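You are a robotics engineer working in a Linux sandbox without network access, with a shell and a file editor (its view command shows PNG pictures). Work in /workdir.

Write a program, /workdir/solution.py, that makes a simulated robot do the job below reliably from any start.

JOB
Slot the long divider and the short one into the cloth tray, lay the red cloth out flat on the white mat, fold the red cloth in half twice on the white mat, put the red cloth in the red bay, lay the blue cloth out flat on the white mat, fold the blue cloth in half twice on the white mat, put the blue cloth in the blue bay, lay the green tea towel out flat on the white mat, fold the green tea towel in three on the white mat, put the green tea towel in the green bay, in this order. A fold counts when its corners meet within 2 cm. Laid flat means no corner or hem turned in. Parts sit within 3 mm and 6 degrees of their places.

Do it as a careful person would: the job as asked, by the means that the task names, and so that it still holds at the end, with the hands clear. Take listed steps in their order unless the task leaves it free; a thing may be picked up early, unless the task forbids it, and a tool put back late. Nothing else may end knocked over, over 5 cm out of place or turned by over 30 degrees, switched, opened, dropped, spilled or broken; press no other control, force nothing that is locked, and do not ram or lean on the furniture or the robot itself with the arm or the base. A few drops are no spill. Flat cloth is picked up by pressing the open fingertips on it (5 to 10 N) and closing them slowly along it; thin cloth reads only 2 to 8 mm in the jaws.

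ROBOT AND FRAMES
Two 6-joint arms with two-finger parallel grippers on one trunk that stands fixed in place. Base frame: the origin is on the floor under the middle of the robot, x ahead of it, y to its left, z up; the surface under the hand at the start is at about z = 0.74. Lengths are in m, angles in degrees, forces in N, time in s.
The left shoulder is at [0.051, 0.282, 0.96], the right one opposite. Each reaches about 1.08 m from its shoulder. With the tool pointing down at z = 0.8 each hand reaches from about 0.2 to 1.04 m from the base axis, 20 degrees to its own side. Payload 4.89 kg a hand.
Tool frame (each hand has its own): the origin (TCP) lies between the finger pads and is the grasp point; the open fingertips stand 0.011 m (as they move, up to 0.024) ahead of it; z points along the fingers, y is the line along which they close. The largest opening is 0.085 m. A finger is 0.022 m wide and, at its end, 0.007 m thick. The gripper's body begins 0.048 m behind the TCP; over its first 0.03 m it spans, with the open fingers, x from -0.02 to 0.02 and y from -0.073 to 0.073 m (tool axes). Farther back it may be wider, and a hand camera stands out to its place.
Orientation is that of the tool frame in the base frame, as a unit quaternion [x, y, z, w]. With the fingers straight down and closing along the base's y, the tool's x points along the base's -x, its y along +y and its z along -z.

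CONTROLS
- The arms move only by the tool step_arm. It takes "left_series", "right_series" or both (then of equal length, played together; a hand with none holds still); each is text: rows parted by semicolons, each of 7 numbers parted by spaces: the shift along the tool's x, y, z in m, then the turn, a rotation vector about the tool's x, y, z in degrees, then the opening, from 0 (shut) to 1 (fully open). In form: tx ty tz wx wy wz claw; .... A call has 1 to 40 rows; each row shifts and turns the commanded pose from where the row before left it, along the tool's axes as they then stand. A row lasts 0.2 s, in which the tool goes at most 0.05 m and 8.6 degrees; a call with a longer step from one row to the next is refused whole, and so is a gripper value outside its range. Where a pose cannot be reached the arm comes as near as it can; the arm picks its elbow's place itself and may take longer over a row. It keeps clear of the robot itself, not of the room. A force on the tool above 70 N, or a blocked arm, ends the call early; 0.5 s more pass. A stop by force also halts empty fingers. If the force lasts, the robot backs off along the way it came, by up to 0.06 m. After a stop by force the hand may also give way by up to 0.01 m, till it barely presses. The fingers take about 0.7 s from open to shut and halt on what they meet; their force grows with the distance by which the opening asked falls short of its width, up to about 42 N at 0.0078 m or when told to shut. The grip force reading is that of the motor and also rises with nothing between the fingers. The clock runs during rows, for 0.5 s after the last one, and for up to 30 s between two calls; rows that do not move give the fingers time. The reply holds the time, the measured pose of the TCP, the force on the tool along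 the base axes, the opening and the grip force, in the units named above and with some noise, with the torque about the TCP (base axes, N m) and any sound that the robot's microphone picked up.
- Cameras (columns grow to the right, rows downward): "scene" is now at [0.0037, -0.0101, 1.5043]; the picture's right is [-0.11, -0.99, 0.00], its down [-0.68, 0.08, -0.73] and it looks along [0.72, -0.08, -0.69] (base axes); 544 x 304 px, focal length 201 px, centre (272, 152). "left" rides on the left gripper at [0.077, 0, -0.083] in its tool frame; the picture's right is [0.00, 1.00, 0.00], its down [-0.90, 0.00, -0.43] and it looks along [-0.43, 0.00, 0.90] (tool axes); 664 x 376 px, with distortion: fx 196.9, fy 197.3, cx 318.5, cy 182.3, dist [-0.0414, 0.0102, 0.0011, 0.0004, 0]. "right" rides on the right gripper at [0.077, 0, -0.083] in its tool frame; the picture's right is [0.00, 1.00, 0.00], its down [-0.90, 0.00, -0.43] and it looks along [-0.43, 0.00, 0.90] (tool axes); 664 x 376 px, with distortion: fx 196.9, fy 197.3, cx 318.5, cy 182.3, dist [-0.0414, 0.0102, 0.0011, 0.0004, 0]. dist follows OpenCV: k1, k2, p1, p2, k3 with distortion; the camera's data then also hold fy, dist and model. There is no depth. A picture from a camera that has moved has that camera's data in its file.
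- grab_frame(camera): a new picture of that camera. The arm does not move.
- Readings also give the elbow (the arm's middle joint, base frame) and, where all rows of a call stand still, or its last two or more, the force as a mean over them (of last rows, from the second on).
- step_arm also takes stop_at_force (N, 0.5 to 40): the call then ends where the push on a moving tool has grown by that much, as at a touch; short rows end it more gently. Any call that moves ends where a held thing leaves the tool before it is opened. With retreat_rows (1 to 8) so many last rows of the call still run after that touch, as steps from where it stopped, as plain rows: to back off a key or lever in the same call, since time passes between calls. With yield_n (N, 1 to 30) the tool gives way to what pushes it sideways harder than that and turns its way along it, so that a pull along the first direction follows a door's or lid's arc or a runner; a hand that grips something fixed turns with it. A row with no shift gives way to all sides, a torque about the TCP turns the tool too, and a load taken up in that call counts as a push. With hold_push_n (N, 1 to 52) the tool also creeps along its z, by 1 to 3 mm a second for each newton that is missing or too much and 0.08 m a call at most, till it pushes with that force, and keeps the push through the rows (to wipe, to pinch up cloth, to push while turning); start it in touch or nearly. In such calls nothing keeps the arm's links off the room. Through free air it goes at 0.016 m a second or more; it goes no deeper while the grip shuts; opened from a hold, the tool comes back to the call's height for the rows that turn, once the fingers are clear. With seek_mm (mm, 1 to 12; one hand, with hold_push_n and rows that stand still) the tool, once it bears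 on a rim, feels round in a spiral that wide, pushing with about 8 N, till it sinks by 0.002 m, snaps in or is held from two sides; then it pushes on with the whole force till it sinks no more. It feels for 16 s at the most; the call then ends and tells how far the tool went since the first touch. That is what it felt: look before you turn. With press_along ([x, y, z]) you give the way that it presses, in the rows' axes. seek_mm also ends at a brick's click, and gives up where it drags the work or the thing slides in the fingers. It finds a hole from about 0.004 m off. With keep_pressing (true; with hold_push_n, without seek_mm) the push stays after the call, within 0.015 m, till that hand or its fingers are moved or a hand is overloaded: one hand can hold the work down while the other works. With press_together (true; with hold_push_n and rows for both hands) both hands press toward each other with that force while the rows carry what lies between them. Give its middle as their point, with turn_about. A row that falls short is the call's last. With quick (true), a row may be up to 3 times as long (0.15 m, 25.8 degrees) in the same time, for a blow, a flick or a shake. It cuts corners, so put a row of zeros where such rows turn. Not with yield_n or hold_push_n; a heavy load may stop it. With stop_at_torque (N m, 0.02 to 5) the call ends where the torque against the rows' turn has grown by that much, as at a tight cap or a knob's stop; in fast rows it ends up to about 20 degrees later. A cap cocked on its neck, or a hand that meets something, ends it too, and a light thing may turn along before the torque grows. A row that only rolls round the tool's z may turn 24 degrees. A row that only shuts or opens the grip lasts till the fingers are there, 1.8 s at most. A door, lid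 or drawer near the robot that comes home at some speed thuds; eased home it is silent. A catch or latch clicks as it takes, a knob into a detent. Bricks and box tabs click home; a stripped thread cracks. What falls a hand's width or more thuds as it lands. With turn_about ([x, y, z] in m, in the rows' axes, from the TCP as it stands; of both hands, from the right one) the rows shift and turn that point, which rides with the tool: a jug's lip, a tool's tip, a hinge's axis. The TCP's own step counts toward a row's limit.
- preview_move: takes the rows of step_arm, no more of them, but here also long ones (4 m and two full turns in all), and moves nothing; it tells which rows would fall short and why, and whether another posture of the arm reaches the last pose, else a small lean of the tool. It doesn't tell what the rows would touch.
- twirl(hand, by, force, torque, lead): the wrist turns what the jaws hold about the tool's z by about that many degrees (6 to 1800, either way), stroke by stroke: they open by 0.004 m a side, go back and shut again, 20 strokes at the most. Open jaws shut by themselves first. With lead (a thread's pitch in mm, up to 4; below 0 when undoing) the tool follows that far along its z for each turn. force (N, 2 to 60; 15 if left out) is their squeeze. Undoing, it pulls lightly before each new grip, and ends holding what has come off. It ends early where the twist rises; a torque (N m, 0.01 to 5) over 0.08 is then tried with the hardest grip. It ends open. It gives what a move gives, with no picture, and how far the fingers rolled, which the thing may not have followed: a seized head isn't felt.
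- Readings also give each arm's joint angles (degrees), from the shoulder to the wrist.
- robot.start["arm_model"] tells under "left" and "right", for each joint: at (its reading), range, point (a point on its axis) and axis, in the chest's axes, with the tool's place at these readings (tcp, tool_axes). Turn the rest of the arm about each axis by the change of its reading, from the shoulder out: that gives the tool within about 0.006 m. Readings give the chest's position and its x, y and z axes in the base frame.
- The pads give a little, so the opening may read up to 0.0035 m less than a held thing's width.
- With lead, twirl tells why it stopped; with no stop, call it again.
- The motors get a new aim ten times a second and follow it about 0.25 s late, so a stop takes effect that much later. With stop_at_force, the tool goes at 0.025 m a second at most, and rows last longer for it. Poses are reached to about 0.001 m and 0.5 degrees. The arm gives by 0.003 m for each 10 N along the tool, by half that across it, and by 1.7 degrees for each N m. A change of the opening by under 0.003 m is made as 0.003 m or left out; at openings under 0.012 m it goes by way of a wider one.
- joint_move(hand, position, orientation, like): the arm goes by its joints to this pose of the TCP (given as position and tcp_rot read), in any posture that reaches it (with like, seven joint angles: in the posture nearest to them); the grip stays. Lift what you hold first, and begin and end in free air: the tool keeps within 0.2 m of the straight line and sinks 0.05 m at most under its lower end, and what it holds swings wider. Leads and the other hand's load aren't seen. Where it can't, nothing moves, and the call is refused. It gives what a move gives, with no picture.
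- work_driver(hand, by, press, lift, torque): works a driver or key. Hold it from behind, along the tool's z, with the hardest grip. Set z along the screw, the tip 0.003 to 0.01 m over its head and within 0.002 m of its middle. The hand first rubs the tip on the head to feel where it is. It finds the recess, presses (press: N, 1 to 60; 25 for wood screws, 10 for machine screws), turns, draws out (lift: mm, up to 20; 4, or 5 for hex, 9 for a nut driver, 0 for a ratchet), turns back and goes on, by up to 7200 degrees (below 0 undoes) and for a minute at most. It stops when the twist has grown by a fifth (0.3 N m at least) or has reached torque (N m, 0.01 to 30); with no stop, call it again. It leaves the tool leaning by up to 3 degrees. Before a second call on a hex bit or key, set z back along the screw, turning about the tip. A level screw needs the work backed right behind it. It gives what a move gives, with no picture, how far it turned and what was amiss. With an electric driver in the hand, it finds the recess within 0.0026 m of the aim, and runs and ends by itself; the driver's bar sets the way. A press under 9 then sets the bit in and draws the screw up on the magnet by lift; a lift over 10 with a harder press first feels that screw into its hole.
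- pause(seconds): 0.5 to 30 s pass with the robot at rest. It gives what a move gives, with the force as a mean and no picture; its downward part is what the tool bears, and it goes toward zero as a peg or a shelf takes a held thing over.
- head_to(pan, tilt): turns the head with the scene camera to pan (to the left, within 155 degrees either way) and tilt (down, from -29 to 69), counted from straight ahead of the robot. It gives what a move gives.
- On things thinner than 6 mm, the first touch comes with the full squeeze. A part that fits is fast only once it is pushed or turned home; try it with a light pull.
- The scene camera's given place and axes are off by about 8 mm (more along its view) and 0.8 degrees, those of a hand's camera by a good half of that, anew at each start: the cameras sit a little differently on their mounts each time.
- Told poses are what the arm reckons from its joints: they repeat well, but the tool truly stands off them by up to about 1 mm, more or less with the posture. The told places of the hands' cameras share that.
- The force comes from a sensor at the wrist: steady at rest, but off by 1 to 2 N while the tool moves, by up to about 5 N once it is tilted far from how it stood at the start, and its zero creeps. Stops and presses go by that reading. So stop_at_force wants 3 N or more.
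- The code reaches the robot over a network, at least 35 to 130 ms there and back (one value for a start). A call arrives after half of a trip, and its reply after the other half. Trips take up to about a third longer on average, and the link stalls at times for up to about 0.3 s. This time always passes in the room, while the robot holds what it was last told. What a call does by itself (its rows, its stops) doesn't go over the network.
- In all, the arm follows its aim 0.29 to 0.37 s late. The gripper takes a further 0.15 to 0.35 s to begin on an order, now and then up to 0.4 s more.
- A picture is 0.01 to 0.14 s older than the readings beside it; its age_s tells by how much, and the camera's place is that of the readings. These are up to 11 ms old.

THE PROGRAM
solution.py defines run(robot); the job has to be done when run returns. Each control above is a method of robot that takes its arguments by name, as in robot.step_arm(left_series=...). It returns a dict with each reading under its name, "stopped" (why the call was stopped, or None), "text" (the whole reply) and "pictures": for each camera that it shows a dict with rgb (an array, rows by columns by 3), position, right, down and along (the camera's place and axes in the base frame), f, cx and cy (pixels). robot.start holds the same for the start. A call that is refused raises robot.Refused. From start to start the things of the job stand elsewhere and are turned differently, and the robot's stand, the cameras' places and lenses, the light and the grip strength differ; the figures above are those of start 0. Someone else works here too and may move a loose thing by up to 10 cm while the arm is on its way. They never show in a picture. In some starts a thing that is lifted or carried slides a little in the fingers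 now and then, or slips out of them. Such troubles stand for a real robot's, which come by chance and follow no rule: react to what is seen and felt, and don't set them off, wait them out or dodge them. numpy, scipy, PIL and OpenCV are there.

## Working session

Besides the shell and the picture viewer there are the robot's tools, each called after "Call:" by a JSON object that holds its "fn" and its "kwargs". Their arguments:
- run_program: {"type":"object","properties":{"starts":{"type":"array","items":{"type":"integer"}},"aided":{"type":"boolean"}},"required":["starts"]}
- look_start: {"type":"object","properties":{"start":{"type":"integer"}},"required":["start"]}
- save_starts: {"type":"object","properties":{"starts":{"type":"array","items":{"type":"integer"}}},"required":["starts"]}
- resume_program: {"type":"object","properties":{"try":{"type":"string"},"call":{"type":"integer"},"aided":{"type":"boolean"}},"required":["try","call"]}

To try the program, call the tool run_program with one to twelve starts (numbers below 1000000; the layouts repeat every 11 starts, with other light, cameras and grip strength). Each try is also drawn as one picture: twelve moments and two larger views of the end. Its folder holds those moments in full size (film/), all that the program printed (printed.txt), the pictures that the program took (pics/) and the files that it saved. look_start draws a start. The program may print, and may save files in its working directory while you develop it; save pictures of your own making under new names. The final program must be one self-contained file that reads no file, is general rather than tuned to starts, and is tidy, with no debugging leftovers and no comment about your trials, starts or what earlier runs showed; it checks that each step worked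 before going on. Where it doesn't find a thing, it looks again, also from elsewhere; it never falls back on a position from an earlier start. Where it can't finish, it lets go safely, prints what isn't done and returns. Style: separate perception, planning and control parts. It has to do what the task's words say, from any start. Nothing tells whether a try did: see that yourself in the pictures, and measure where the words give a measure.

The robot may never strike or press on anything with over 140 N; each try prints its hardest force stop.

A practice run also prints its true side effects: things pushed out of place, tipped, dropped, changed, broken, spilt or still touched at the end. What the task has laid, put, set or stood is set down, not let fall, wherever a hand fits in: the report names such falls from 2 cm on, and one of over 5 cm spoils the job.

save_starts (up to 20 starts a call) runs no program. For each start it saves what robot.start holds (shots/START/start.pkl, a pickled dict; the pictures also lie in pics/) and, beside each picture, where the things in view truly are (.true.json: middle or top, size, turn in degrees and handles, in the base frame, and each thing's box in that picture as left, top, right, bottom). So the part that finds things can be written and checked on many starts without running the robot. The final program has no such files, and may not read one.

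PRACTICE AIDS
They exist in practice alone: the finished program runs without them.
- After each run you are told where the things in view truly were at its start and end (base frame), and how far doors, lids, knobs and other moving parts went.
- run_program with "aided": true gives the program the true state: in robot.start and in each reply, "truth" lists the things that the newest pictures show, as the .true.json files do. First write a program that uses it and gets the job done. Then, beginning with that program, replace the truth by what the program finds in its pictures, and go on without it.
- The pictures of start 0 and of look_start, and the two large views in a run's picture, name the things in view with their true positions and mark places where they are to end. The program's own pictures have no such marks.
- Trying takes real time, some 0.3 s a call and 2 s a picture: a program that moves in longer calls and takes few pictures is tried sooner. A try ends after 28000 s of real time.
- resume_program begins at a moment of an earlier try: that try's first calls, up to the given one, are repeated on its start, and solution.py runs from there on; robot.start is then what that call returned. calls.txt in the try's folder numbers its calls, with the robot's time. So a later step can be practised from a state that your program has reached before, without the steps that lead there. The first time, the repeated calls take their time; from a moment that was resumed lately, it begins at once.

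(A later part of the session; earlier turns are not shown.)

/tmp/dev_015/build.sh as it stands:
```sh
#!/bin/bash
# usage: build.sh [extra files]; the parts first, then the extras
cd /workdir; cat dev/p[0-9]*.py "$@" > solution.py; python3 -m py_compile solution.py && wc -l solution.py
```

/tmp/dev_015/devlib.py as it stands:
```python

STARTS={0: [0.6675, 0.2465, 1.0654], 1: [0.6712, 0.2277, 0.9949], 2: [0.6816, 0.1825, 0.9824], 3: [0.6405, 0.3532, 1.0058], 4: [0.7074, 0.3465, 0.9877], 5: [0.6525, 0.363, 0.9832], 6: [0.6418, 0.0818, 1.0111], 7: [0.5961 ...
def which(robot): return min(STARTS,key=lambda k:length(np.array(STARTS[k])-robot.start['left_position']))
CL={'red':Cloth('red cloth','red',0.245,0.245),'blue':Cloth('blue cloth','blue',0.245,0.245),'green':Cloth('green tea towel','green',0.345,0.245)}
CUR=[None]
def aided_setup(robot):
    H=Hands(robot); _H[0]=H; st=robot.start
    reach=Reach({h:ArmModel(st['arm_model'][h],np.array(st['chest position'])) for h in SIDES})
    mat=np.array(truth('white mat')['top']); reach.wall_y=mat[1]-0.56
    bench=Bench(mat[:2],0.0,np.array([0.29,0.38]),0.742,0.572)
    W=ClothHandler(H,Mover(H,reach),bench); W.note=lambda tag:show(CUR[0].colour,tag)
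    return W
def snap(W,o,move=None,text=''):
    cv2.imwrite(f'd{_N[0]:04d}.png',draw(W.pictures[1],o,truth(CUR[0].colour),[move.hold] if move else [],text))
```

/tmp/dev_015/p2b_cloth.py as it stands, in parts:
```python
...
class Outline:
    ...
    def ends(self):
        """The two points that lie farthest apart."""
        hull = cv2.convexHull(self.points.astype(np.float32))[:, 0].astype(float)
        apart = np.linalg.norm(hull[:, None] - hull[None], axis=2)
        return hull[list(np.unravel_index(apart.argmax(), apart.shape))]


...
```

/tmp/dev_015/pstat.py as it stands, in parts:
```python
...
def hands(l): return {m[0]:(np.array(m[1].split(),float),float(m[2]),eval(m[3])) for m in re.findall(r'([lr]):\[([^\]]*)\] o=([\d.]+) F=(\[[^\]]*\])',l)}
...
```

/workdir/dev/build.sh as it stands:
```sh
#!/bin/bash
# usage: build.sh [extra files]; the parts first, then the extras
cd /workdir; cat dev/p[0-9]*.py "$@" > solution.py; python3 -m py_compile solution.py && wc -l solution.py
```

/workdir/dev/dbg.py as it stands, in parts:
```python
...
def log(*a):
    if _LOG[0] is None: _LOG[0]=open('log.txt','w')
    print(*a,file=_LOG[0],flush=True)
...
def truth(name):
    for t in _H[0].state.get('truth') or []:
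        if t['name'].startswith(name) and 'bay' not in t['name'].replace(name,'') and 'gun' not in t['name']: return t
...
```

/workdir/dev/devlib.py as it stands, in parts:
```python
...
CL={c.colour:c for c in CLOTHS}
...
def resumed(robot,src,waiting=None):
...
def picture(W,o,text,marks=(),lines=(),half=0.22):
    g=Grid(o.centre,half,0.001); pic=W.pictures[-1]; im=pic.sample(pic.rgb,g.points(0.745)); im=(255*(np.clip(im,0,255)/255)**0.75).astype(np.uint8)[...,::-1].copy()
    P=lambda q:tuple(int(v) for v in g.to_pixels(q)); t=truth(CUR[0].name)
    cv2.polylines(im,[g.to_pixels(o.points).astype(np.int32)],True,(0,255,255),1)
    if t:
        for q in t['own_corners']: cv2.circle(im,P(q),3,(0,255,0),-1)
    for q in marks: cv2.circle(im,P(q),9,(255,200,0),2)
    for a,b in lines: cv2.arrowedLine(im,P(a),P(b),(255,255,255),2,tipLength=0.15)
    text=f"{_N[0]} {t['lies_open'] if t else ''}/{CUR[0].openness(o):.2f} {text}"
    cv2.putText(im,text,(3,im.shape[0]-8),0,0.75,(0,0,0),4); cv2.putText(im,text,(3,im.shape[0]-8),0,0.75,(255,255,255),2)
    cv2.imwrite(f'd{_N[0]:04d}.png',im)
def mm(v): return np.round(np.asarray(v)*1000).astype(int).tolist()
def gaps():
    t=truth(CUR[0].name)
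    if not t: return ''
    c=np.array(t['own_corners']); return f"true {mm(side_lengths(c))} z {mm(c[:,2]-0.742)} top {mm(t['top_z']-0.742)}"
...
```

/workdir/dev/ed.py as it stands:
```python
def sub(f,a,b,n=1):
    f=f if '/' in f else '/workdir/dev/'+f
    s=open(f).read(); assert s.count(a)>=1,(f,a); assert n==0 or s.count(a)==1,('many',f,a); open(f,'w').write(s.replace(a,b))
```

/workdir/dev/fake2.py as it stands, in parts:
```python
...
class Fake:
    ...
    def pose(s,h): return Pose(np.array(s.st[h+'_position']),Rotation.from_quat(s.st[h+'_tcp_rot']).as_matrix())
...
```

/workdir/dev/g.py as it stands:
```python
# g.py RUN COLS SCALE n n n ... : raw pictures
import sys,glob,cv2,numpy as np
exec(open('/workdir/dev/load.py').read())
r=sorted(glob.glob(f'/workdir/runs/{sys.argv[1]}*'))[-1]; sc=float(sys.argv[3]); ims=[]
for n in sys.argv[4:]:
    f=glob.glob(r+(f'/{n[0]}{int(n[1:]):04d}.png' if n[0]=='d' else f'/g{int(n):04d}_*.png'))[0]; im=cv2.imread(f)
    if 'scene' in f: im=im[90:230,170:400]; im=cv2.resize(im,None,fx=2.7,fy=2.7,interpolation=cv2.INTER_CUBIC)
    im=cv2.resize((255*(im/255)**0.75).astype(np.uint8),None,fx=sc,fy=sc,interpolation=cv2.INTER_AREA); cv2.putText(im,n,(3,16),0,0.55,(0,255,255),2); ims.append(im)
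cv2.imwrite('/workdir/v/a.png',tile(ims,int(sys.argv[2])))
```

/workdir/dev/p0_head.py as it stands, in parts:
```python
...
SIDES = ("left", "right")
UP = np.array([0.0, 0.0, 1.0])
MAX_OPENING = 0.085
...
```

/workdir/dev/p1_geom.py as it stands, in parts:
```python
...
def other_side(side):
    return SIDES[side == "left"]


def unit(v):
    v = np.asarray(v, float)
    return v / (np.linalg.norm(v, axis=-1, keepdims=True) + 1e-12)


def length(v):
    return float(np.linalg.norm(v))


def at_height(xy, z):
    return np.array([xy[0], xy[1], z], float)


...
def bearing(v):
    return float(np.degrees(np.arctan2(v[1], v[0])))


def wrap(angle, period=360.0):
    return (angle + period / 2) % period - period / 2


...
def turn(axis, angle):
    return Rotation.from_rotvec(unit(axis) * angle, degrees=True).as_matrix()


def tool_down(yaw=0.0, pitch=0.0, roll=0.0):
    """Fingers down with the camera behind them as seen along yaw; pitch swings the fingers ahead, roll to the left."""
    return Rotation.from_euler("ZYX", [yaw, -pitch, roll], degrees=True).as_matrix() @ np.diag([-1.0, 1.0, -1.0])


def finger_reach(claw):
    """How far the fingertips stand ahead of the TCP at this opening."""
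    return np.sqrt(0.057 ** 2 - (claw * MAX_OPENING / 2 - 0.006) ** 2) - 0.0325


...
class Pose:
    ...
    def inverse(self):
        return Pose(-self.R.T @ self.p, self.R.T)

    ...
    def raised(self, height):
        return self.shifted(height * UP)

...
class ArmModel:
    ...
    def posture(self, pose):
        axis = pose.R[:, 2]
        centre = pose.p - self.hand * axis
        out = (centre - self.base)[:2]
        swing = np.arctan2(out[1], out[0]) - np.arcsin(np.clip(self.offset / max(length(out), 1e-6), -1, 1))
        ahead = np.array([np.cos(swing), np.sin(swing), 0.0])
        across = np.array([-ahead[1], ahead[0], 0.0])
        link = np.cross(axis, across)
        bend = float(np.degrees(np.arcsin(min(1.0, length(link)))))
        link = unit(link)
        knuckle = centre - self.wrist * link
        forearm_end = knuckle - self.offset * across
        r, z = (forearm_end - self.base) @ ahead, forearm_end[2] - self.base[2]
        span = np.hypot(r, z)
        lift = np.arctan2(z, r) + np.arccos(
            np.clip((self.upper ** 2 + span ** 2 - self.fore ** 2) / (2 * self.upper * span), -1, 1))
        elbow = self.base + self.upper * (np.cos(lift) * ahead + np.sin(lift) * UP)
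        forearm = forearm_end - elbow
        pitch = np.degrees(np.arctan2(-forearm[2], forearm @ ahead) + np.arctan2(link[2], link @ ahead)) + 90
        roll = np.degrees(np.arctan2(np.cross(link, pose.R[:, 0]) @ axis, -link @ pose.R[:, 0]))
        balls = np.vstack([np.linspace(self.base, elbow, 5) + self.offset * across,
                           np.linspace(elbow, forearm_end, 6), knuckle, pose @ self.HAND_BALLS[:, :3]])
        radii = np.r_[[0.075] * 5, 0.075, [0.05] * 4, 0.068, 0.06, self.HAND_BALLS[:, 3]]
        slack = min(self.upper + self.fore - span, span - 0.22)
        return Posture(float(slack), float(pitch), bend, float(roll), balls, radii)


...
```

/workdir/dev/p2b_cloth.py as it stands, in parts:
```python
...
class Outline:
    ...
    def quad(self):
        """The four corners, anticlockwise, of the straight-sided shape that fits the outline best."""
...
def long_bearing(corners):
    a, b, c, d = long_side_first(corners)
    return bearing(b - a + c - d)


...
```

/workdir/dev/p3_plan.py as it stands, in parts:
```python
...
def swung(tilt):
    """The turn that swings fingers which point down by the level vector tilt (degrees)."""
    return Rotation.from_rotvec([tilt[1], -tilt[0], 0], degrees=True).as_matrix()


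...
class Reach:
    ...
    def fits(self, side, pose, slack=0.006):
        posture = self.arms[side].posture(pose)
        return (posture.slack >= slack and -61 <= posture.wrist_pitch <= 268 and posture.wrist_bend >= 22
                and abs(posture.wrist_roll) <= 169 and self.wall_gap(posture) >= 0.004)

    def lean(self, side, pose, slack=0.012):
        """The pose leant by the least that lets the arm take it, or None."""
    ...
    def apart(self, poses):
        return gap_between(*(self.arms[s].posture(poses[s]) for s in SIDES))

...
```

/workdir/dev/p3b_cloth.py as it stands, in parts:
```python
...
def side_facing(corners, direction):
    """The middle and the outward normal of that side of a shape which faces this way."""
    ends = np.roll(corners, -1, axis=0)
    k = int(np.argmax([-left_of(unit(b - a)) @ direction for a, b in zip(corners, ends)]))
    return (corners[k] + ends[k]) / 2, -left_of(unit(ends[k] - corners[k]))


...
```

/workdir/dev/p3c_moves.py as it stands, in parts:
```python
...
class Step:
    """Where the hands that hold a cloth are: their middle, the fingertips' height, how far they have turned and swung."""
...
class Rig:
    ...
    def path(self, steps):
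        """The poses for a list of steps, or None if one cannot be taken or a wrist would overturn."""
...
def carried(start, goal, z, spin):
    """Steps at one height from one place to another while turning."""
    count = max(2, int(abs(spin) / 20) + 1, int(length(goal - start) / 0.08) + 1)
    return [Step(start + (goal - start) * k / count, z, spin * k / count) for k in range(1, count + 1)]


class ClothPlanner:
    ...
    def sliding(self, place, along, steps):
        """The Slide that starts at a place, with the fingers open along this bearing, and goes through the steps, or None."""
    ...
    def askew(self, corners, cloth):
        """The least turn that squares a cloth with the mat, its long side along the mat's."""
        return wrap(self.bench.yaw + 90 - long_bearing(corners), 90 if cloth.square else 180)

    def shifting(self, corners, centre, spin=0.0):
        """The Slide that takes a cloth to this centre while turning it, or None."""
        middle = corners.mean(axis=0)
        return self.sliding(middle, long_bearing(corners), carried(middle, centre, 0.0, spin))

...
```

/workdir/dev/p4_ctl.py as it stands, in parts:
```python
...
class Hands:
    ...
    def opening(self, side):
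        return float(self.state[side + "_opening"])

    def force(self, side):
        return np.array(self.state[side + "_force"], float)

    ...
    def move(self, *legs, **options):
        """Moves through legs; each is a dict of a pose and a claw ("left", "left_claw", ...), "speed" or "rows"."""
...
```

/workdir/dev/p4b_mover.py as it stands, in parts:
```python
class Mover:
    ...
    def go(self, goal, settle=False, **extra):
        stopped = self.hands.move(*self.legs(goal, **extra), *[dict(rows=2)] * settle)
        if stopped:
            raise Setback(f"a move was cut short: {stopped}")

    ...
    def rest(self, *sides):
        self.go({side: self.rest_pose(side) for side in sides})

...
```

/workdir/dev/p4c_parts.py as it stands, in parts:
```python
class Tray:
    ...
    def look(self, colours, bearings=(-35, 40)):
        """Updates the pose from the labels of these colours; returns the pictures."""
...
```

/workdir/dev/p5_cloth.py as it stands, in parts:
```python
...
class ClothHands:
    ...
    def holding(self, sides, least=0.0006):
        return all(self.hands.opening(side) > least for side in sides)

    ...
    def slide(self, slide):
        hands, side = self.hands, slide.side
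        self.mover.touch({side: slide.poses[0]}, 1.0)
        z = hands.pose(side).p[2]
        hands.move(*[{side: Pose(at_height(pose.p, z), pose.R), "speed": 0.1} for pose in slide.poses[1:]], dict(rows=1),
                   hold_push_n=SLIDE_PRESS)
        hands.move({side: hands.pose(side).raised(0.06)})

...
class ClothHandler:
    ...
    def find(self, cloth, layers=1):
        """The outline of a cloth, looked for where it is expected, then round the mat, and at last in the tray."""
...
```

```bash
cd /workdir; cat > dev/xe.py <<'E'

# edge-on experiments
def edge_R(side,yaw,phi,splay):
    sg=1 if side=='left' else -1
    return turn(UP,yaw)@swung((90-phi,0))@turn([1,0,0],-sg*splay)@tool_down(-sg*90)
def tip_pose(tip,R,claw=0.0):
    n=R[:,1]*np.sign(R[2,1])
    return Pose(np.asarray(tip,float)-finger_reach(claw)*R[:,2]+n*claw*MAX_OPENING/2,R)
def snap(W,*cams):
    for c in cams: W.hands.look(c)
def near_first(corners):
    """near-left, near-right, far-right, far-left"""
    k=int(np.argmin((corners+np.roll(corners,-1,0))[:,0])); return np.roll(corners,-k,0)
ARC=((0.04,0.25,0.1),(0.2,0.6,0.35),(0.42,0.84,0.6),(0.6,0.8,0.75),(0.8,0.54,0.9),(0.94,0.28,0.98),(1.0,0.13,1.0))
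def slide_to(W,o,spin,over=0.016,place=None,along=None,y=None):
    c=o.quad(); m=c.mean(0); place=m if place is None else place; S=turn(UP,spin)[:2,:2]
    rel=near_first((c-place)@S.T); goal=np.array([W.bench.edge_x-over-rel[:2,0].mean(),(W.bench.mat[1] if y is None else y)-rel[:,1].mean()])
    steps=(carried(place,np.array([max(place[0],goal[0]+0.055),goal[1]]),0,spin) if abs(spin)>10 else [])+[Step(goal,0,spin)]
    s=W.planner.sliding(place,long_bearing(c) if along is None else along,steps); log('  slide',s.side,round(spin),goal); W.work.slide(s); W.expected=goal
def choose(W,s,yaw,a,b,top=130):
    opts=[]
    for splay in range(-30,61,15):
        P=lambda xy,z,phi,c=0:W.reach.fits(s,tip_pose(at_height(xy,z),edge_R(s,yaw,phi,splay),c))
        e=[W.bench.edge_x-0.04,a[1]]
        lo=next((phi for phi in range(10,45,5) if P(a,0.75,phi,0.45) and P(e,0.72,phi,0.45) and P(e,0.76,phi,0.45)),None)
        hi=next((phi for phi in range(top,90,-5) if P(b,0.752,phi) and P(b+[0.012,0],0.752,phi)),None)
        if lo and hi: opts.append((((lo-10)/25)**2+((top-hi)/25)**2+(splay/50)**2,splay,lo,hi))
    return sorted(opts)
def edge_grip(W,tips,Rs,pics=()):
    H,M=W.hands,W.mover; S=list(tips); c=0.45
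    if len(S)==1: M.rest(other_side(*S))
    x0={s:W.bench.edge_x-0.003-0.011*abs(Rs[s][0,0]) for s in S}
    def at(x,z,claw,**k): return dict({s:tip_pose([x(s),tips[s][1],z(s)],Rs[s],claw) for s in S},**{s+'_claw':claw for s in S},**k)
    zt=lambda s:tips[s][2]
    high={s:tip_pose([x0[s]-0.03,tips[s][1],0.83],turn([0,1,0],25)@Rs[s],c) for s in S}
    M.go(high,**{s+'_claw':c for s in S})
    r=H.move(at(lambda s:x0[s]-0.04,lambda s:0.76,c),at(lambda s:x0[s]-0.035,lambda s:0.718,c),at(x0.get,lambda s:0.718,c,speed=0.1),dict(rows=1)); snap(W,*pics)
    r=H.move(at(x0.get,zt,c,speed=0.06),dict(rows=1),at(lambda s:tips[s][0],zt,c,speed=0.06),dict(rows=1)); snap(W,*pics); log(gaps())
    H.move(at(lambda s:tips[s][0],lambda s:zt(s)+0.003,0.0,rows=6),dict(rows=3)); log('  grip',{s:H.opening(s) for s in S},{s:H.force(s) for s in S}); snap(W,*pics); log(gaps())
def edge_fold(W,o,sides,top=130,short=0.0,depth=0.025,inset=0.02,pics=(),w1=0.5):
    H=W.hands; c=near_first(o.quad()); ahead=unit(c[2]+c[3]-c[0]-c[1]); yaw=bearing(ahead); tips={}; ends={}; O={}
    for s in sides:
        w=inset/length(c[1]-c[0]); w=w1 if len(sides)==1 else w if s=='left' else 1-w
        a,b=c[0]+w*(c[1]-c[0]),c[3]+w*(c[2]-c[3]); u=unit(b-a)
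        tips[s],ends[s]=a+depth*u,b-(depth+short)*u; O[s]=choose(W,s,yaw,tips[s],ends[s],top); log('  over',s,mm(W.bench.edge_x-a[0]),[x[1:] for x in O[s]])
    def R(s,k): _,sp,lo,hi=pickd[s]; return edge_R(s,yaw,lo+k*(hi-lo),sp)
    def poses(u,h,k): return {s:tip_pose(at_height(tips[s]+u*(ends[s]-tips[s]),0.741+h*length(ends[s]-tips[s])/2),R(s,k)) for s in sides}
    for both in sorted(itertools.product(*O.values()),key=lambda b:sum(x[0] for x in b)):
        pickd=dict(zip(sides,both)); path=[poses(*a) for a in ARC]
        if len(sides)==1 or min(W.reach.apart(p) for p in path)>0.02: break
    log('  picked',pickd,[[W.reach.fits(s,p[s]) for s in sides] for p in path],len(sides)==2 and mm([W.reach.apart(p) for p in path]))
    Rs={s:R(s,0) for s in sides}
    edge_grip(W,{s:at_height(tips[s],0.742+0.007*abs(Rs[s][2,1])+0.011*abs(Rs[s][2,0])) for s in sides},Rs,pics)
    last=path[-1]
    if pics:
        H.move(*[dict(p,speed=0.1) for p in path[:3]]); snap(W,*pics); log(gaps()); path=path[3:]
    r=H.move(*[dict(p,speed=0.1) for p in path],dict(rows=2)); log('  arc',r,{s:mm(H.pose(s).p-last[s].p) for s in sides},{s:H.opening(s) for s in sides})
    if pics: snap(W,*pics); log(gaps())
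    d=at_height(ahead,0); out={}
    for s in sides:
        tip=last[s]@[0,0,finger_reach(0)]+(depth+0.012)*d
        out[s]=next(p for k in np.arange(1,0,-0.04) if W.reach.fits(s,p:=tip_pose(tip,R(s,k))))
    H.move({s+'_claw':0.15 for s in sides},dict(rows=1),dict(out,speed=0.08),{s:W.reach.lean(s,out[s].raised(0.06)) for s in sides})
E
cat > dev/x19.py <<'E'
def run(robot):
    W=resumed(robot,'031_start7'); C=CL['red']; W.expected=W.bench.mat
    try:
        o=W.find(C); slide_to(W,o,W.planner.askew(o.quad(),C))
        o=W.find(C); edge_fold(W,o,SIDES,pics=['left','right'])
        o=W.find(C,2); q=o.quad(); e,f=side_facing(q,np.array([-1,0]))
        slide_to(W,o,wrap(-long_bearing(q),180),place=e-0.03*f)
        o=W.find(C,2); edge_fold(W,o,SIDES,pics=['left','right'])
        o=W.find(C,4)
    except Exception: log(traceback.format_exc())
    log('real',time.time()-_T0)
E
dev/build.sh dev/dbg.py dev/devlib.py dev/xe.py dev/x19.py
```

```text
2752 solution.py
```

Call:
{"fn": "resume_program", "kwargs": {"try": "031_start7", "call": 179, "aided": true}}

```text
start 7: the program ran to its end; ended at 466 s after 60 calls; force stops 2, the hardest at 89 N; side effects: none; picture: runs/033_start7/film.png
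truly, at the start (base frame, m): long divider middle [1.073, 0.195, 0.765], turned 78.0 degrees; short divider middle [0.93, 0.202, 0.771], turned -92.0 degrees; red cloth middle [0.732, 0.199, 0.759], its own corners [[0.698, 0.301, 0.741], [0.682, 0.187, 0.745], [0.708, 0.09, 0.743], [0.753, 0.208, 0.795]], 26% lying open; white mat top [0.74, -0.08, 0.742], turned -90.0 degrees; red bay top [0.692, -0.37, 0.744], turned -90.0 degrees; blue cloth middle [0.834, 0.211, 0.757], its own corners [[0.847, 0.188, 0.741], [0.799, 0.135, 0.75], [0.885, 0.243, 0.766], [0.883, 0.247, 0.741]], 18% lying open; blue bay top [0.692, -0.53, 0.744], turned -90.0 degrees; green tea towel middle [0.708, 0.374, 0.757], its own corners [[0.766, 0.448, 0.751], [0.744, 0.371, 0.741], [0.686, 0.29, 0.748], [0.659, 0.414, 0.741]], 21% lying open; green bay top [0.851, -0.45, 0.744], turned -90.0 degrees
truly, at the end (base frame, m): long divider middle [0.774, -0.448, 0.769], turned -90.0 degrees; short divider middle [0.693, -0.448, 0.769], turned 0.0 degrees; red cloth middle [0.741, -0.035, 0.749], its own corners [[0.87, -0.072, 0.754], [0.801, 0.051, 0.756], [0.776, 0.049, 0.758], [0.706, -0.165, 0.749]], 49% lying open; white mat top [0.74, -0.08, 0.742], turned -90.0 degrees; red bay top [0.692, -0.368, 0.744], turned -90.0 degrees; blue cloth middle [0.834, 0.211, 0.757], its own corners [[0.847, 0.188, 0.741], [0.799, 0.135, 0.75], [0.886, 0.243, 0.765], [0.883, 0.248, 0.741]], 18% lying open; blue bay top [0.693, -0.528, 0.744], turned -90.0 degrees; green tea towel middle [0.708, 0.374, 0.757], its own corners [[0.766, 0.448, 0.751], [0.744, 0.371, 0.741], [0.687, 0.29, 0.745], [0.659, 0.414, 0.741]], 21% lying open; green bay top [0.852, -0.448, 0.744], turned -90.0 degrees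; cloth tray middle [0.77, -0.448, 0.757], turned -90.0 degrees; divider stand middle [0.953, 0.201, 0.751], turned -92.0 degrees
```

```bash
cd /workdir; cut -c1-200 runs/033_start7/log.txt | grep -a -v 'step_arm.*  $'
```

```text
[2] grab_frame left 1s t=386.5  
[3] grab_frame right 1s t=386.5  
  VIEW red 0.96 0.95 at [6, -11] box [246, 243] -87 true [224, 238, 224, 242] z [13, 16, 1, 6] top 16 T3
  slide right -1 [ 0.675 -0.08 ]
[10] grab_frame left 1s t=400.3  
[11] grab_frame right 1s t=400.3  
  VIEW red 0.94 0.93 at [-63, 1] box [245, 240] -88 true [220, 238, 221, 239] z [13, 13, -12, 7] top 15 T19
  over left 11 [(15, 10, 120), (30, 20, 130), (0, 10, 110), (45, 20, 130), (-15, 10, 100), (60, 20, 130)]
  over right 11 [(-15, 15, 115), (0, 25, 120), (-30, 10, 115), (15, 30, 125), (45, 20, 130), (30, 30, 130)]
  picked {'left': (0.25, 15, 10, 120), 'right': (0.49, -15, 15, 115)} [[True, True], [True, True], [True, True], [True, True], [True, True], [True, True], [True, True]] [94, 101, 100, 99, 99, 99, 99]
[13] step_arm  1s t=405.6 l:[0.508 0.022 0.784] o=0.0388 F=[1.1, 0.1, 3.8] r:[ 0.512 -0.178  0.791] o=0.0388 F=[-1.2, -0.7, 0.5] right hand out of reach, approached as far as the arm can: row 3 (row 3
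[14] grab_frame left 1s t=405.6  GAP 0.035 (4, 4)
[15] grab_frame right 1s t=405.6  GAP 0.035 (4, 4)
[17] grab_frame left 1s t=408.0  
[18] grab_frame right 1s t=408.0  
true [203, 236, 222, 240] z [13, 11, -2, 7] top 16
  grip {'left': 0.0, 'right': 0.0} {'left': array([0.8, 0. , 3.6]), 'right': array([-2.3, -0.1,  0.9])}
[20] grab_frame left 1s t=410.6  
[21] grab_frame right 1s t=410.6  
true [189, 233, 225, 241] z [13, 10, -13, 6] top 16
[23] grab_frame left 1s t=413.4  
[24] grab_frame right 1s t=413.4  
true [198, 239, 223, 241] z [13, 14, -14, 6] top 16
  arc None {'left': [0, 0, 0], 'right': [0, 1, -1]} {'left': 0.0, 'right': 0.0}
[26] grab_frame left 1s t=416.4  
[27] grab_frame right 2s t=416.4  
true [198, 239, 223, 241] z [13, 14, -14, 6] top 16
[30] grab_frame left 1s t=423.1  
[31] grab_frame right 1s t=423.1  
  VIEW red 0.95 0.93 at [-58, 2] box [246, 243] 2 true [210, 240, 230, 242] z [12, 14, -12, 1] top 14 T56
  slide right -88 [0.666 0.008]
[39] grab_frame left 1s t=442.0  
[40] grab_frame right 1s t=442.0  
  VIEW red 0.79 0.76 at [-39, 26] box [252, 229] 28 true [136, 229, 233, 245] z [12, 15, -9, 1] top 25 T83
  over left 31 [(15, 10, 130), (0, 10, 120), (30, 10, 130), (45, 20, 130), (-15, 25, 105), (60, 30, 130)]
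  over right -73 [(15, 25, 100), (30, 20, 100), (0, 30, 100), (-15, 20, 95), (-30, 15, 95), (45, 35, 100)]
  picked {'left': (0.09, 15, 10, 130), 'right': (1.89, 15, 25, 100)} [[True, True], [True, True], [True, True], [True, True], [True, True], [True, True], [True, True]] [176, 165, 149, 136, 123, 115, 1
[43] grab_frame left 1s t=448.2  
[44] grab_frame right 1s t=448.2  
[45] step_arm  5s t=451.2 l:[0.547 0.009 0.771] o=0.0384 F=[1.9, 0.5, 3.5] r:[ 0.599 -0.172  0.779] o=0.0388 F=[-2.1, -1.4, 0.5] stopped in row 12 (right hand): the force on the tool passed its limit 
[46] grab_frame left 1s t=451.2  
[47] grab_frame right 1s t=451.2  
true [136, 228, 232, 245] z [12, 15, 11, 1] top 25
[48] step_arm  4s t=453.2 l:[0.544 0.008 0.759] o=0.0021 F=[1.8, 0.3, 2.9] r:[ 0.637 -0.176  0.77 ] o=0.0 F=[-1.8, -2.2, 1.3] stopped in row 7 (right hand): the force on the tool passed its limit at 7
  grip {'left': 0.0021, 'right': 0.0} {'left': array([1.8, 0.3, 2.9]), 'right': array([-1.8, -2.2,  1.3])}
[49] grab_frame left 1s t=453.2  
[50] grab_frame right 1s t=453.2  
true [136, 226, 232, 245] z [12, 15, 17, 1] top 24
[52] grab_frame left 1s t=456.0  
[53] grab_frame right 1s t=456.0  
true [136, 158, 232, 245] z [12, 15, 94, 4] top 94
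  arc None {'left': [0, 1, -1], 'right': [1, -1, 0]} {'left': 0.0015, 'right': 0.0}
[55] grab_frame left 1s t=459.2  
[56] grab_frame right 1s t=459.2  
true [135, 27, 225, 190] z [11, 15, 22, 7] top 34
[59] grab_frame left 1s t=465.9  
[60] grab_frame right 1s t=465.9  
  VIEW red 0.49 0.47 at [12, 36] box [203, 199] 28 true [141, 25, 225, 189] z [12, 14, 16, 7] top 34 T132
real 131.8974425792694
```

```bash
cd /workdir; grep -a -E '^\[(12|13|16|19)\]' runs/033_start7/log.txt; python3 dev/g.py 033 2 0.9 14 15 17 18 20 21
```

```text
[12] step_arm  3s t=404.3 l:[0.531 0.022 0.859] o=0.0388 F=[0.4, 0.7, 3.4] r:[ 0.532 -0.176  0.859] o=0.0388 F=[-1.5, -0.5, -0.1]  
[13] step_arm  1s t=405.6 l:[0.508 0.022 0.784] o=0.0388 F=[1.1, 0.1, 3.8] r:[ 0.512 -0.178  0.791] o=0.0388 F=[-1.2, -0.7, 0.5] right hand out of reach, approached as far as the arm can: row 3 (row 3: the arm would meet the other arm; short by 0.008 m and 2.0 degrees) GAP 0.035 (4, 4)
[16] step_arm  3s t=408.0 l:[0.558 0.021 0.772] o=0.0401 F=[-20.4, -0.9, 7.8] r:[ 0.569 -0.178  0.775] o=0.0384 F=[-2.6, -0.6, 2.5]  
[19] step_arm  5s t=410.6 l:[0.571 0.023 0.756] o=0.0 F=[0.8, 0.0, 3.6] r:[ 0.564 -0.177  0.758] o=0.0 F=[-2.3, -0.1, 0.9]  
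```

View /workdir/v/a.png

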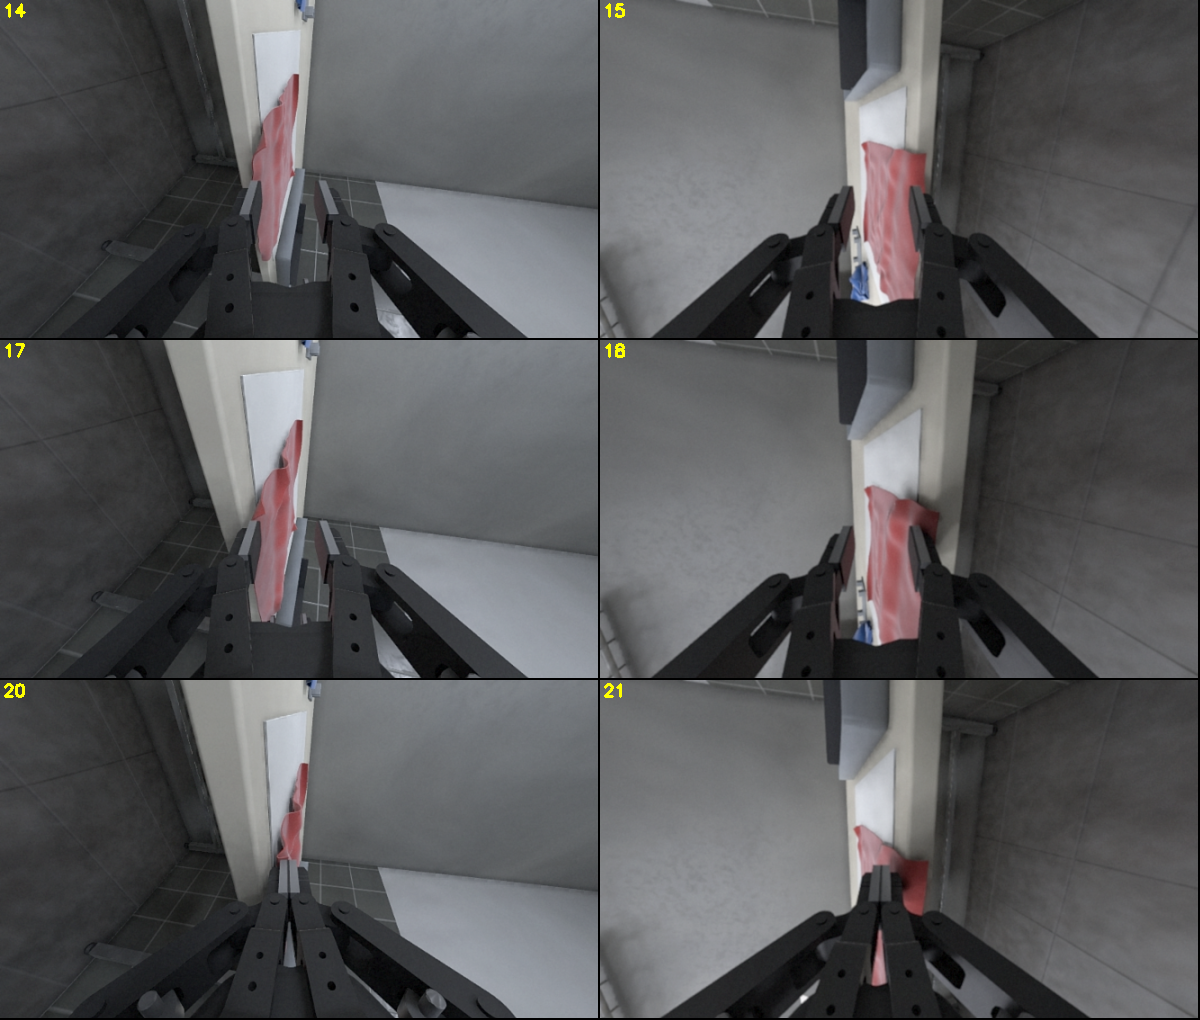

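```bash
cd /workdir; python3 - <<'E'
exec(open('/workdir/dev/ed.py').read())
sub('dev/p1_geom.py',"radii = np.r_[[0.075] * 5, 0.075,","radii = np.r_[[0.075] * 4, 0.088, 0.075,")
f='dev/xe.py'
sub(f,"range(10,45,5)","range(25,50,5)")
sub(f,"((lo-10)/25)**2","((lo-25)/15)**2")
sub(f,"if len(sides)==1 or min(W.reach.apart(p) for p in path)>0.02: break","""low=[{s:tip_pose([W.bench.edge_x-0.04,tips[s][1],z],R(s,0),0.45) for s in sides} for z in (0.72,0.76)]
        if len(sides)==1 or min(W.reach.apart(p) for p in path+low)>0.025: break""")
sub(f,"mm([W.reach.apart(p) for p in path]))","mm([W.reach.apart(p) for p in low+path]))")
sub(f,"0.742+0.007*abs","0.744+0.007*abs")
sub(f,"dict(rows=1)); snap(W,*pics)\n    r=H.move(at(x0.get,zt","dict(rows=1)); snap(W,*pics)\n    assert max(length(H.pose(s).p-at(x0.get,lambda s:0.718,c)[s].p) for s in S)<0.003\n    r=H.move(at(x0.get,zt")
sub(f,"    H.move(at(lambda s:tips[s][0],lambda s:zt(s)+0.003","    log('  in',{s:H.force(s) for s in S})\n    H.move(at(lambda s:tips[s][0],lambda s:zt(s)+0.003")
sub(f,"log(gaps())\ndef edge_fold","log(gaps())\n    assert W.work.holding(S)\ndef edge_fold")
E
dev/build.sh dev/dbg.py dev/devlib.py dev/xe.py dev/x19.py; cat > dev/l.sh <<'E'
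#!/bin/bash
cd /workdir; d=$(ls -d runs/* | tail -1); echo $d; cut -c1-${1:-230} $d/log.txt | grep -a -v -E '(step_arm|grab_frame).*  $|grab_frame' 
E
chmod +x dev/l.sh
```

```text
2756 solution.py
```

Call:
{"fn": "resume_program", "kwargs": {"try": "031_start7", "call": 179, "aided": true}}

```text
start 7: the program ran to its end; ended at 462 s after 59 calls; force stops 0; side effects: none; picture: runs/034_start7/film.png
truly, at the start (base frame, m): long divider middle [1.073, 0.195, 0.765], turned 78.0 degrees; short divider middle [0.93, 0.202, 0.771], turned -92.0 degrees; red cloth middle [0.732, 0.199, 0.759], its own corners [[0.698, 0.301, 0.741], [0.682, 0.187, 0.745], [0.708, 0.09, 0.743], [0.753, 0.208, 0.795]], 26% lying open; white mat top [0.74, -0.08, 0.742], turned -90.0 degrees; red bay top [0.692, -0.37, 0.744], turned -90.0 degrees; blue cloth middle [0.834, 0.211, 0.757], its own corners [[0.847, 0.188, 0.741], [0.799, 0.135, 0.75], [0.885, 0.243, 0.766], [0.883, 0.247, 0.741]], 18% lying open; blue bay top [0.692, -0.53, 0.744], turned -90.0 degrees; green tea towel middle [0.708, 0.374, 0.757], its own corners [[0.766, 0.448, 0.751], [0.744, 0.371, 0.741], [0.686, 0.29, 0.748], [0.659, 0.414, 0.741]], 21% lying open; green bay top [0.851, -0.45, 0.744], turned -90.0 degrees
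truly, at the end (base frame, m): long divider middle [0.774, -0.448, 0.769], turned -90.0 degrees; short divider middle [0.693, -0.448, 0.769], turned 0.0 degrees; red cloth middle [0.773, -0.082, 0.748], its own corners [[0.812, -0.011, 0.751], [0.777, -0.063, 0.747], [0.845, -0.04, 0.756], [0.842, -0.02, 0.743]], 30% lying open; white mat top [0.74, -0.08, 0.742], turned -90.0 degrees; red bay top [0.692, -0.368, 0.744], turned -90.0 degrees; blue cloth middle [0.834, 0.211, 0.757], its own corners [[0.847, 0.188, 0.741], [0.799, 0.135, 0.75], [0.886, 0.243, 0.765], [0.883, 0.248, 0.741]], 18% lying open; blue bay top [0.693, -0.528, 0.744], turned -90.0 degrees; green tea towel middle [0.708, 0.374, 0.757], its own corners [[0.766, 0.448, 0.751], [0.744, 0.371, 0.741], [0.687, 0.29, 0.745], [0.659, 0.414, 0.741]], 21% lying open; green bay top [0.852, -0.448, 0.744], turned -90.0 degrees; cloth tray middle [0.77, -0.448, 0.757], turned -90.0 degrees; divider stand middle [0.953, 0.201, 0.751], turned -92.0 degrees
```

```bash
cd /workdir; dev/l.sh 330
```

```text
runs/034_start7
  VIEW red 0.96 0.95 at [6, -11] box [246, 244] -87 true [224, 238, 224, 242] z [13, 16, 1, 6] top 16 T3
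  slide right -1 [ 0.675 -0.08 ]
  VIEW red 0.95 0.94 at [-63, 1] box [246, 241] -88 true [224, 240, 225, 239] z [13, 8, -7, 7] top 15 T16
  over left 13 [(15, 25, 120), (30, 25, 130), (0, 25, 110), (45, 25, 130), (60, 25, 130), (-15, 25, 100)]
  over right 11 [(0, 25, 120), (15, 30, 125), (-15, 25, 115), (30, 30, 130), (-30, 25, 115), (45, 25, 130)]
  picked {'left': (0.25, 15, 25, 120), 'right': (0.16000000000000003, 0, 25, 120)} [[True, True], [True, True], [True, True], [True, True], [True, True], [True, True], [True, True]] [97, 115, 148, 148, 148, 147, 147, 146, 146]
true [192, 223, 216, 239] z [13, 32, 16, 7] top 32
  in {'left': array([0.9, 0.1, 3.3]), 'right': array([-2.2, -1.4,  0.7])}
  grip {'left': 0.0025, 'right': 0.0087} {'left': array([1.4, 0.4, 3.5]), 'right': array([-1.6, -1.8,  0.7])}
true [198, 214, 221, 239] z [13, 12, 17, 7] top 23
true [139, 212, 157, 239] z [13, 74, 94, 7] top 96
  arc None {'left': [0, 1, -1], 'right': [-1, 0, -1]} {'left': 0.0025, 'right': 0.008}
true [38, 211, 28, 239] z [13, 6, 26, 3] top 26
  VIEW red 0.52 0.50 at [17, 1] box [248, 126] -80 true [43, 220, 23, 244] z [12, 2, 15, 1] top 15 T56
  slide right 81 [ 0.679 -0.111]
  VIEW red 0.51 0.50 at [-61, 0] box [251, 126] 1 true [45, 220, 24, 245] z [9, 1, 16, 1] top 16 T77
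  over left 14 [(30, 25, 120), (15, 25, 110), (45, 25, 130), (0, 25, 100), (60, 25, 130)]
  over right 14 [(15, 25, 120), (0, 25, 115), (30, 30, 130), (-15, 25, 110), (45, 25, 130), (-30, 25, 105), (60, 40, 130)]
  picked {'left': (0.52, 30, 25, 120), 'right': (0.25, 15, 25, 120)} [[True, True], [True, True], [True, True], [True, True], [True, True], [True, True], [True, True]] [70, 70, 71, 70, 70, 69, 69, 68, 68]
true [46, 218, 23, 215] z [25, 1, 15, 1] top 26
  in {'left': array([-0.4, -0.6,  2.5]), 'right': array([-2.6, -1.9, -0.2])}
  grip {'left': 0.0015, 'right': 0.0025} {'left': array([-0.2, -0.7,  3. ]), 'right': array([-1.6, -1.9,  0.7])}
true [42, 215, 23, 217] z [14, 5, 15, 1] top 21
true [65, 131, 24, 157] z [80, 40, 16, 1] top 91
  arc None {'left': [0, -1, 0], 'right': [-1, 0, 0]} {'left': 0.0015, 'right': 0.0021}
true [57, 69, 22, 31] z [12, 5, 15, 3] top 24
  VIEW red 0.3 0.29 at [36, 1] box [139, 134] 1 true [63, 72, 24, 32] z [9, 5, 14, 1] top 20 T133
real 133.1025848388672
```

```bash
cd /workdir; python3 dev/g.py 034 3 0.62 14 17 20 15 18 21 23 24 27 d31 d39 d59 45 46 49
```

```text
(no output)
```

View /workdir/v/a.png

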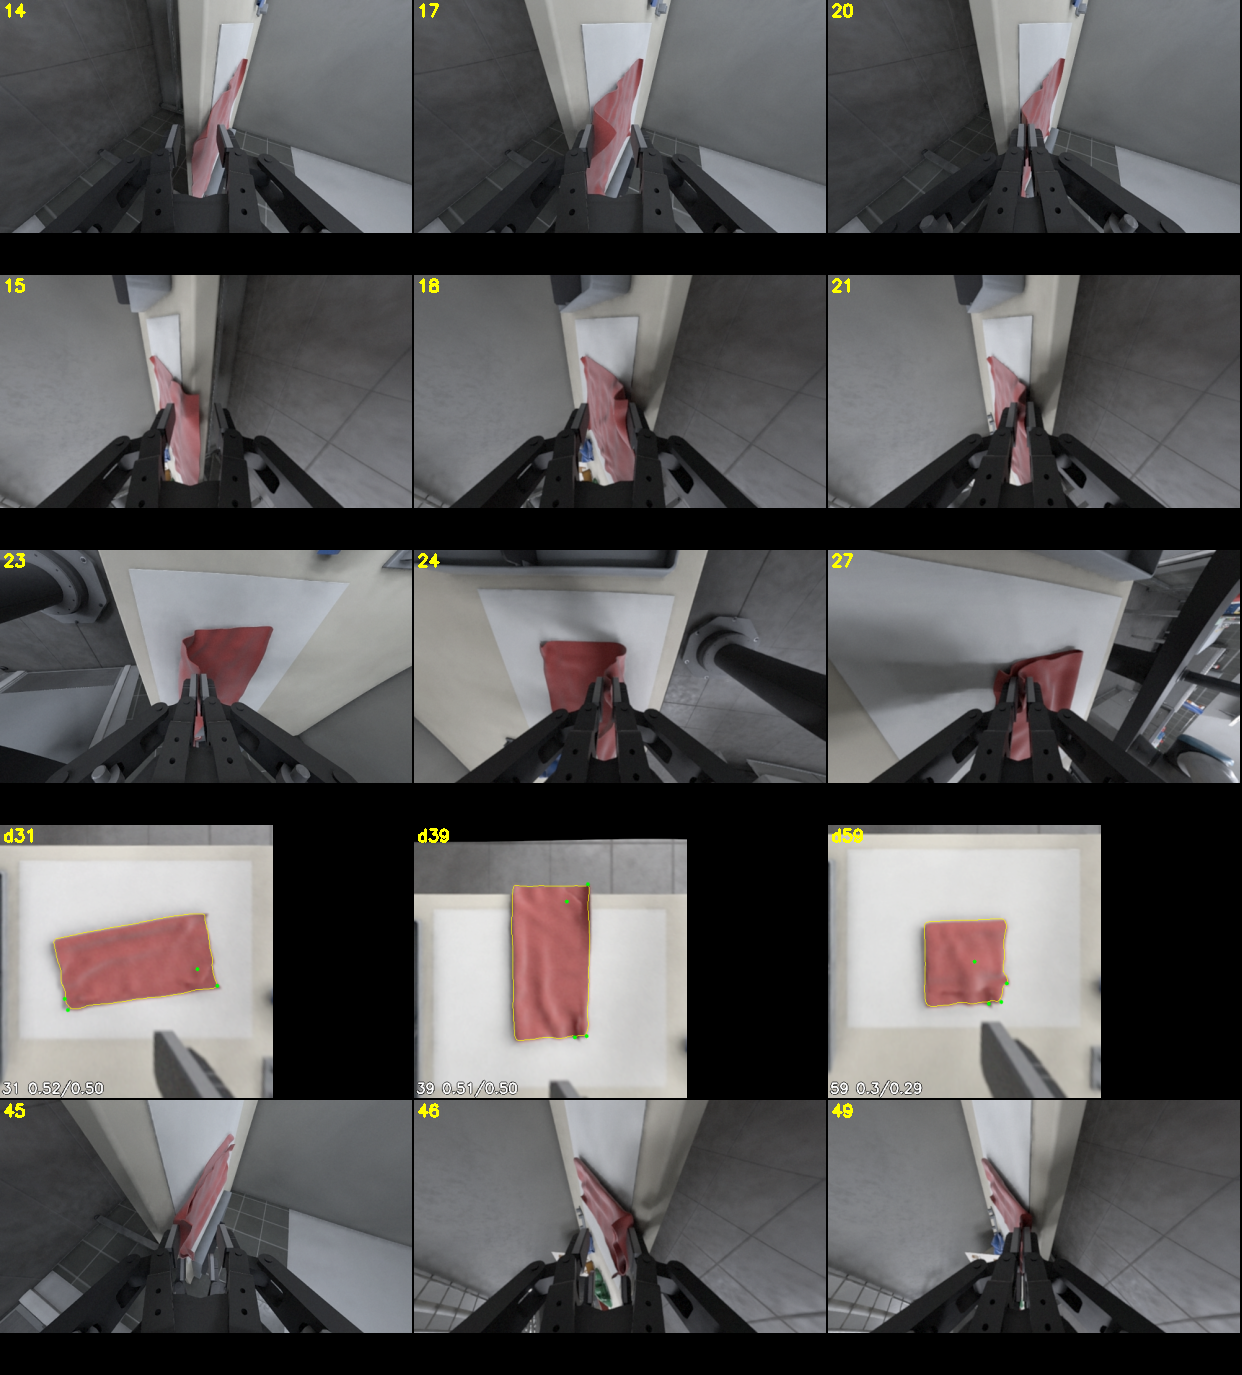

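```bash
cd /workdir; cat > dev/x20.py <<'E'
def scoop(W,ys,Rs,way,c=0.4):
    H,M=W.hands,W.mover; S=list(ys)
    x0={s:EDGE[0]-0.002-0.011*abs(Rs[s][0,0]) for s in S}; sg={'left':1,'right':-1}
    def at(dx,dy,z,claw=c,**k): return dict({s:tip_pose([x0[s]+dx/1000,ys[s]+sg[s]*dy/1000,0.74+z/1000],Rs[s],claw) for s in S},**{s+'_claw':claw for s in S},**k)
    M.go({s:tip_pose([x0[s]-0.03,ys[s],0.83],turn([0,1,0],20)@Rs[s],c) for s in S},**{s+'_claw':c for s in S})
    dy,z=way[0][1:]
    H.move(at(-35,dy,20),at(-30,dy,z),at(*way[0],speed=0.1),dict(rows=1),*[at(*w,speed=0.05) for w in way[1:]],at(*way[-1],0.0,rows=5),dict(rows=3))
    snap(W,*S); cs=np.array(truth('red cloth')['own_corners']); out=[]
    for s in S:
        P=H.pose(s); l=P.inverse()@cs-[0,0,finger_reach(0)]; l=l[np.argmin(np.linalg.norm(l,axis=1))]
        out.append(f'{s[0]} o={H.opening(s)*1000:.1f} depth {-l[2]*1000:.0f} out {l[0]*1000:.0f} off {l[1]*1000:.0f} F {H.force(s)[0]:.0f}')
    log('  GRIP',_N[0],*out)
    H.move(dict({s+'_claw':0.2 for s in S}),dict(rows=1),at(-35,way[-1][1],5,0.2,speed=0.1),at(-35,0,100,0.2))
EDGE=[0.572]
WAYS={'retreat':((0,0,-24),(-6,0,-8),(-6,0,1)),'stroke':((0,-30,-24),(-2,-15,-10),(0,0,1)),'zig':((0,0,-24),(-7,0,-8),(-7,0,1),(-3.5,-14,1),(0,0,1)),'low':((0,0,-24),(-3,0,-4))}
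def run(robot):
    W=resumed(robot,'031_start7'); C=CL['red']; W.expected=W.bench.mat; H=W.hands
    try:
        R=edge_R('left',0,10,0); W.mover.rest('right'); W.mover.go({'left':tip_pose([0.54,0.05,0.83],edge_R('left',0,40,0))},left_claw=0)
        H.move({'left':tip_pose([0.54,0.05,0.76],R)},{'left':tip_pose([0.555,0.05,0.728],R)},dict(rows=2)); H.move({'left':tip_pose([0.58,0.05,0.728],R),'speed':0.008},stop_at_force=4)
        log('edge',H.pose('left')@[0,0,finger_reach(0)],H.force('left')); H.move({'left':tip_pose([0.54,0.05,0.728],R)},{'left':tip_pose([0.54,0.05,0.85],edge_R('left',0,40,0))})
        for k,(way,h) in enumerate([('retreat',20),('stroke',20),('zig',20),('low',20),('stroke',25),('retreat',25),('low',25),('zig',25)]):
            o=W.find(C)
            if k: W.work.slide(W.planner.shifting(o.quad(),W.bench.mat)); W.expected=W.bench.mat; o=W.find(C)
            slide_to(W,o,W.planner.askew(o.quad(),C)+(90 if k else 0),over=h/1000); o=W.find(C); c=near_first(o.quad())
            cs=np.array(truth('red cloth')['own_corners']); cs=cs[np.argsort(cs[:,0])[:2]]; log('  TRY',way,h,'seen',mm(0.572-c[:2,0]),'true',mm(cs[np.argsort(-cs[:,1])][:,[0,2]]-[0.572,0.741]))
            scoop(W,{'left':c[0,1]-0.016,'right':c[1,1]+0.016},{'left':edge_R('left',0,15,15),'right':edge_R('right',0,25,0)},WAYS[way])
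    except Exception: log(traceback.format_exc())
    log('real',time.time()-_T0)
E
dev/build.sh dev/dbg.py dev/devlib.py dev/xe.py dev/x20.py
```

```text
2774 solution.py
```

Call:
{"fn": "resume_program", "kwargs": {"try": "031_start7", "call": 179, "aided": true}}

```text
start 7: the program ran to its end; ended at 762 s after 190 calls; force stops 0; side effects: none; picture: runs/035_start7/film.png
truly, at the start (base frame, m): long divider middle [1.073, 0.195, 0.765], turned 78.0 degrees; short divider middle [0.93, 0.202, 0.771], turned -92.0 degrees; red cloth middle [0.732, 0.199, 0.759], its own corners [[0.698, 0.301, 0.741], [0.682, 0.187, 0.745], [0.708, 0.09, 0.743], [0.753, 0.208, 0.795]], 26% lying open; white mat top [0.74, -0.08, 0.742], turned -90.0 degrees; red bay top [0.692, -0.37, 0.744], turned -90.0 degrees; blue cloth middle [0.834, 0.211, 0.757], its own corners [[0.847, 0.188, 0.741], [0.799, 0.135, 0.75], [0.885, 0.243, 0.766], [0.883, 0.247, 0.741]], 18% lying open; blue bay top [0.692, -0.53, 0.744], turned -90.0 degrees; green tea towel middle [0.708, 0.374, 0.757], its own corners [[0.766, 0.448, 0.751], [0.744, 0.371, 0.741], [0.686, 0.29, 0.748], [0.659, 0.414, 0.741]], 21% lying open; green bay top [0.851, -0.45, 0.744], turned -90.0 degrees
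truly, at the end (base frame, m): long divider middle [0.774, -0.448, 0.769], turned -90.0 degrees; red cloth middle [0.672, -0.072, 0.745], its own corners [[0.8, -0.167, 0.753], [0.786, -0.026, 0.749], [0.565, 0.056, 0.741], [0.557, -0.182, 0.738]], 82% lying open; white mat top [0.74, -0.08, 0.742], turned -90.0 degrees; blue cloth middle [0.834, 0.211, 0.757], its own corners [[0.847, 0.188, 0.741], [0.799, 0.135, 0.75], [0.886, 0.243, 0.765], [0.883, 0.248, 0.741]], 18% lying open; green tea towel middle [0.708, 0.374, 0.757], its own corners [[0.766, 0.448, 0.751], [0.744, 0.371, 0.741], [0.687, 0.29, 0.745], [0.659, 0.414, 0.741]], 21% lying open; cloth tray middle [0.77, -0.448, 0.757], turned -90.0 degrees
```

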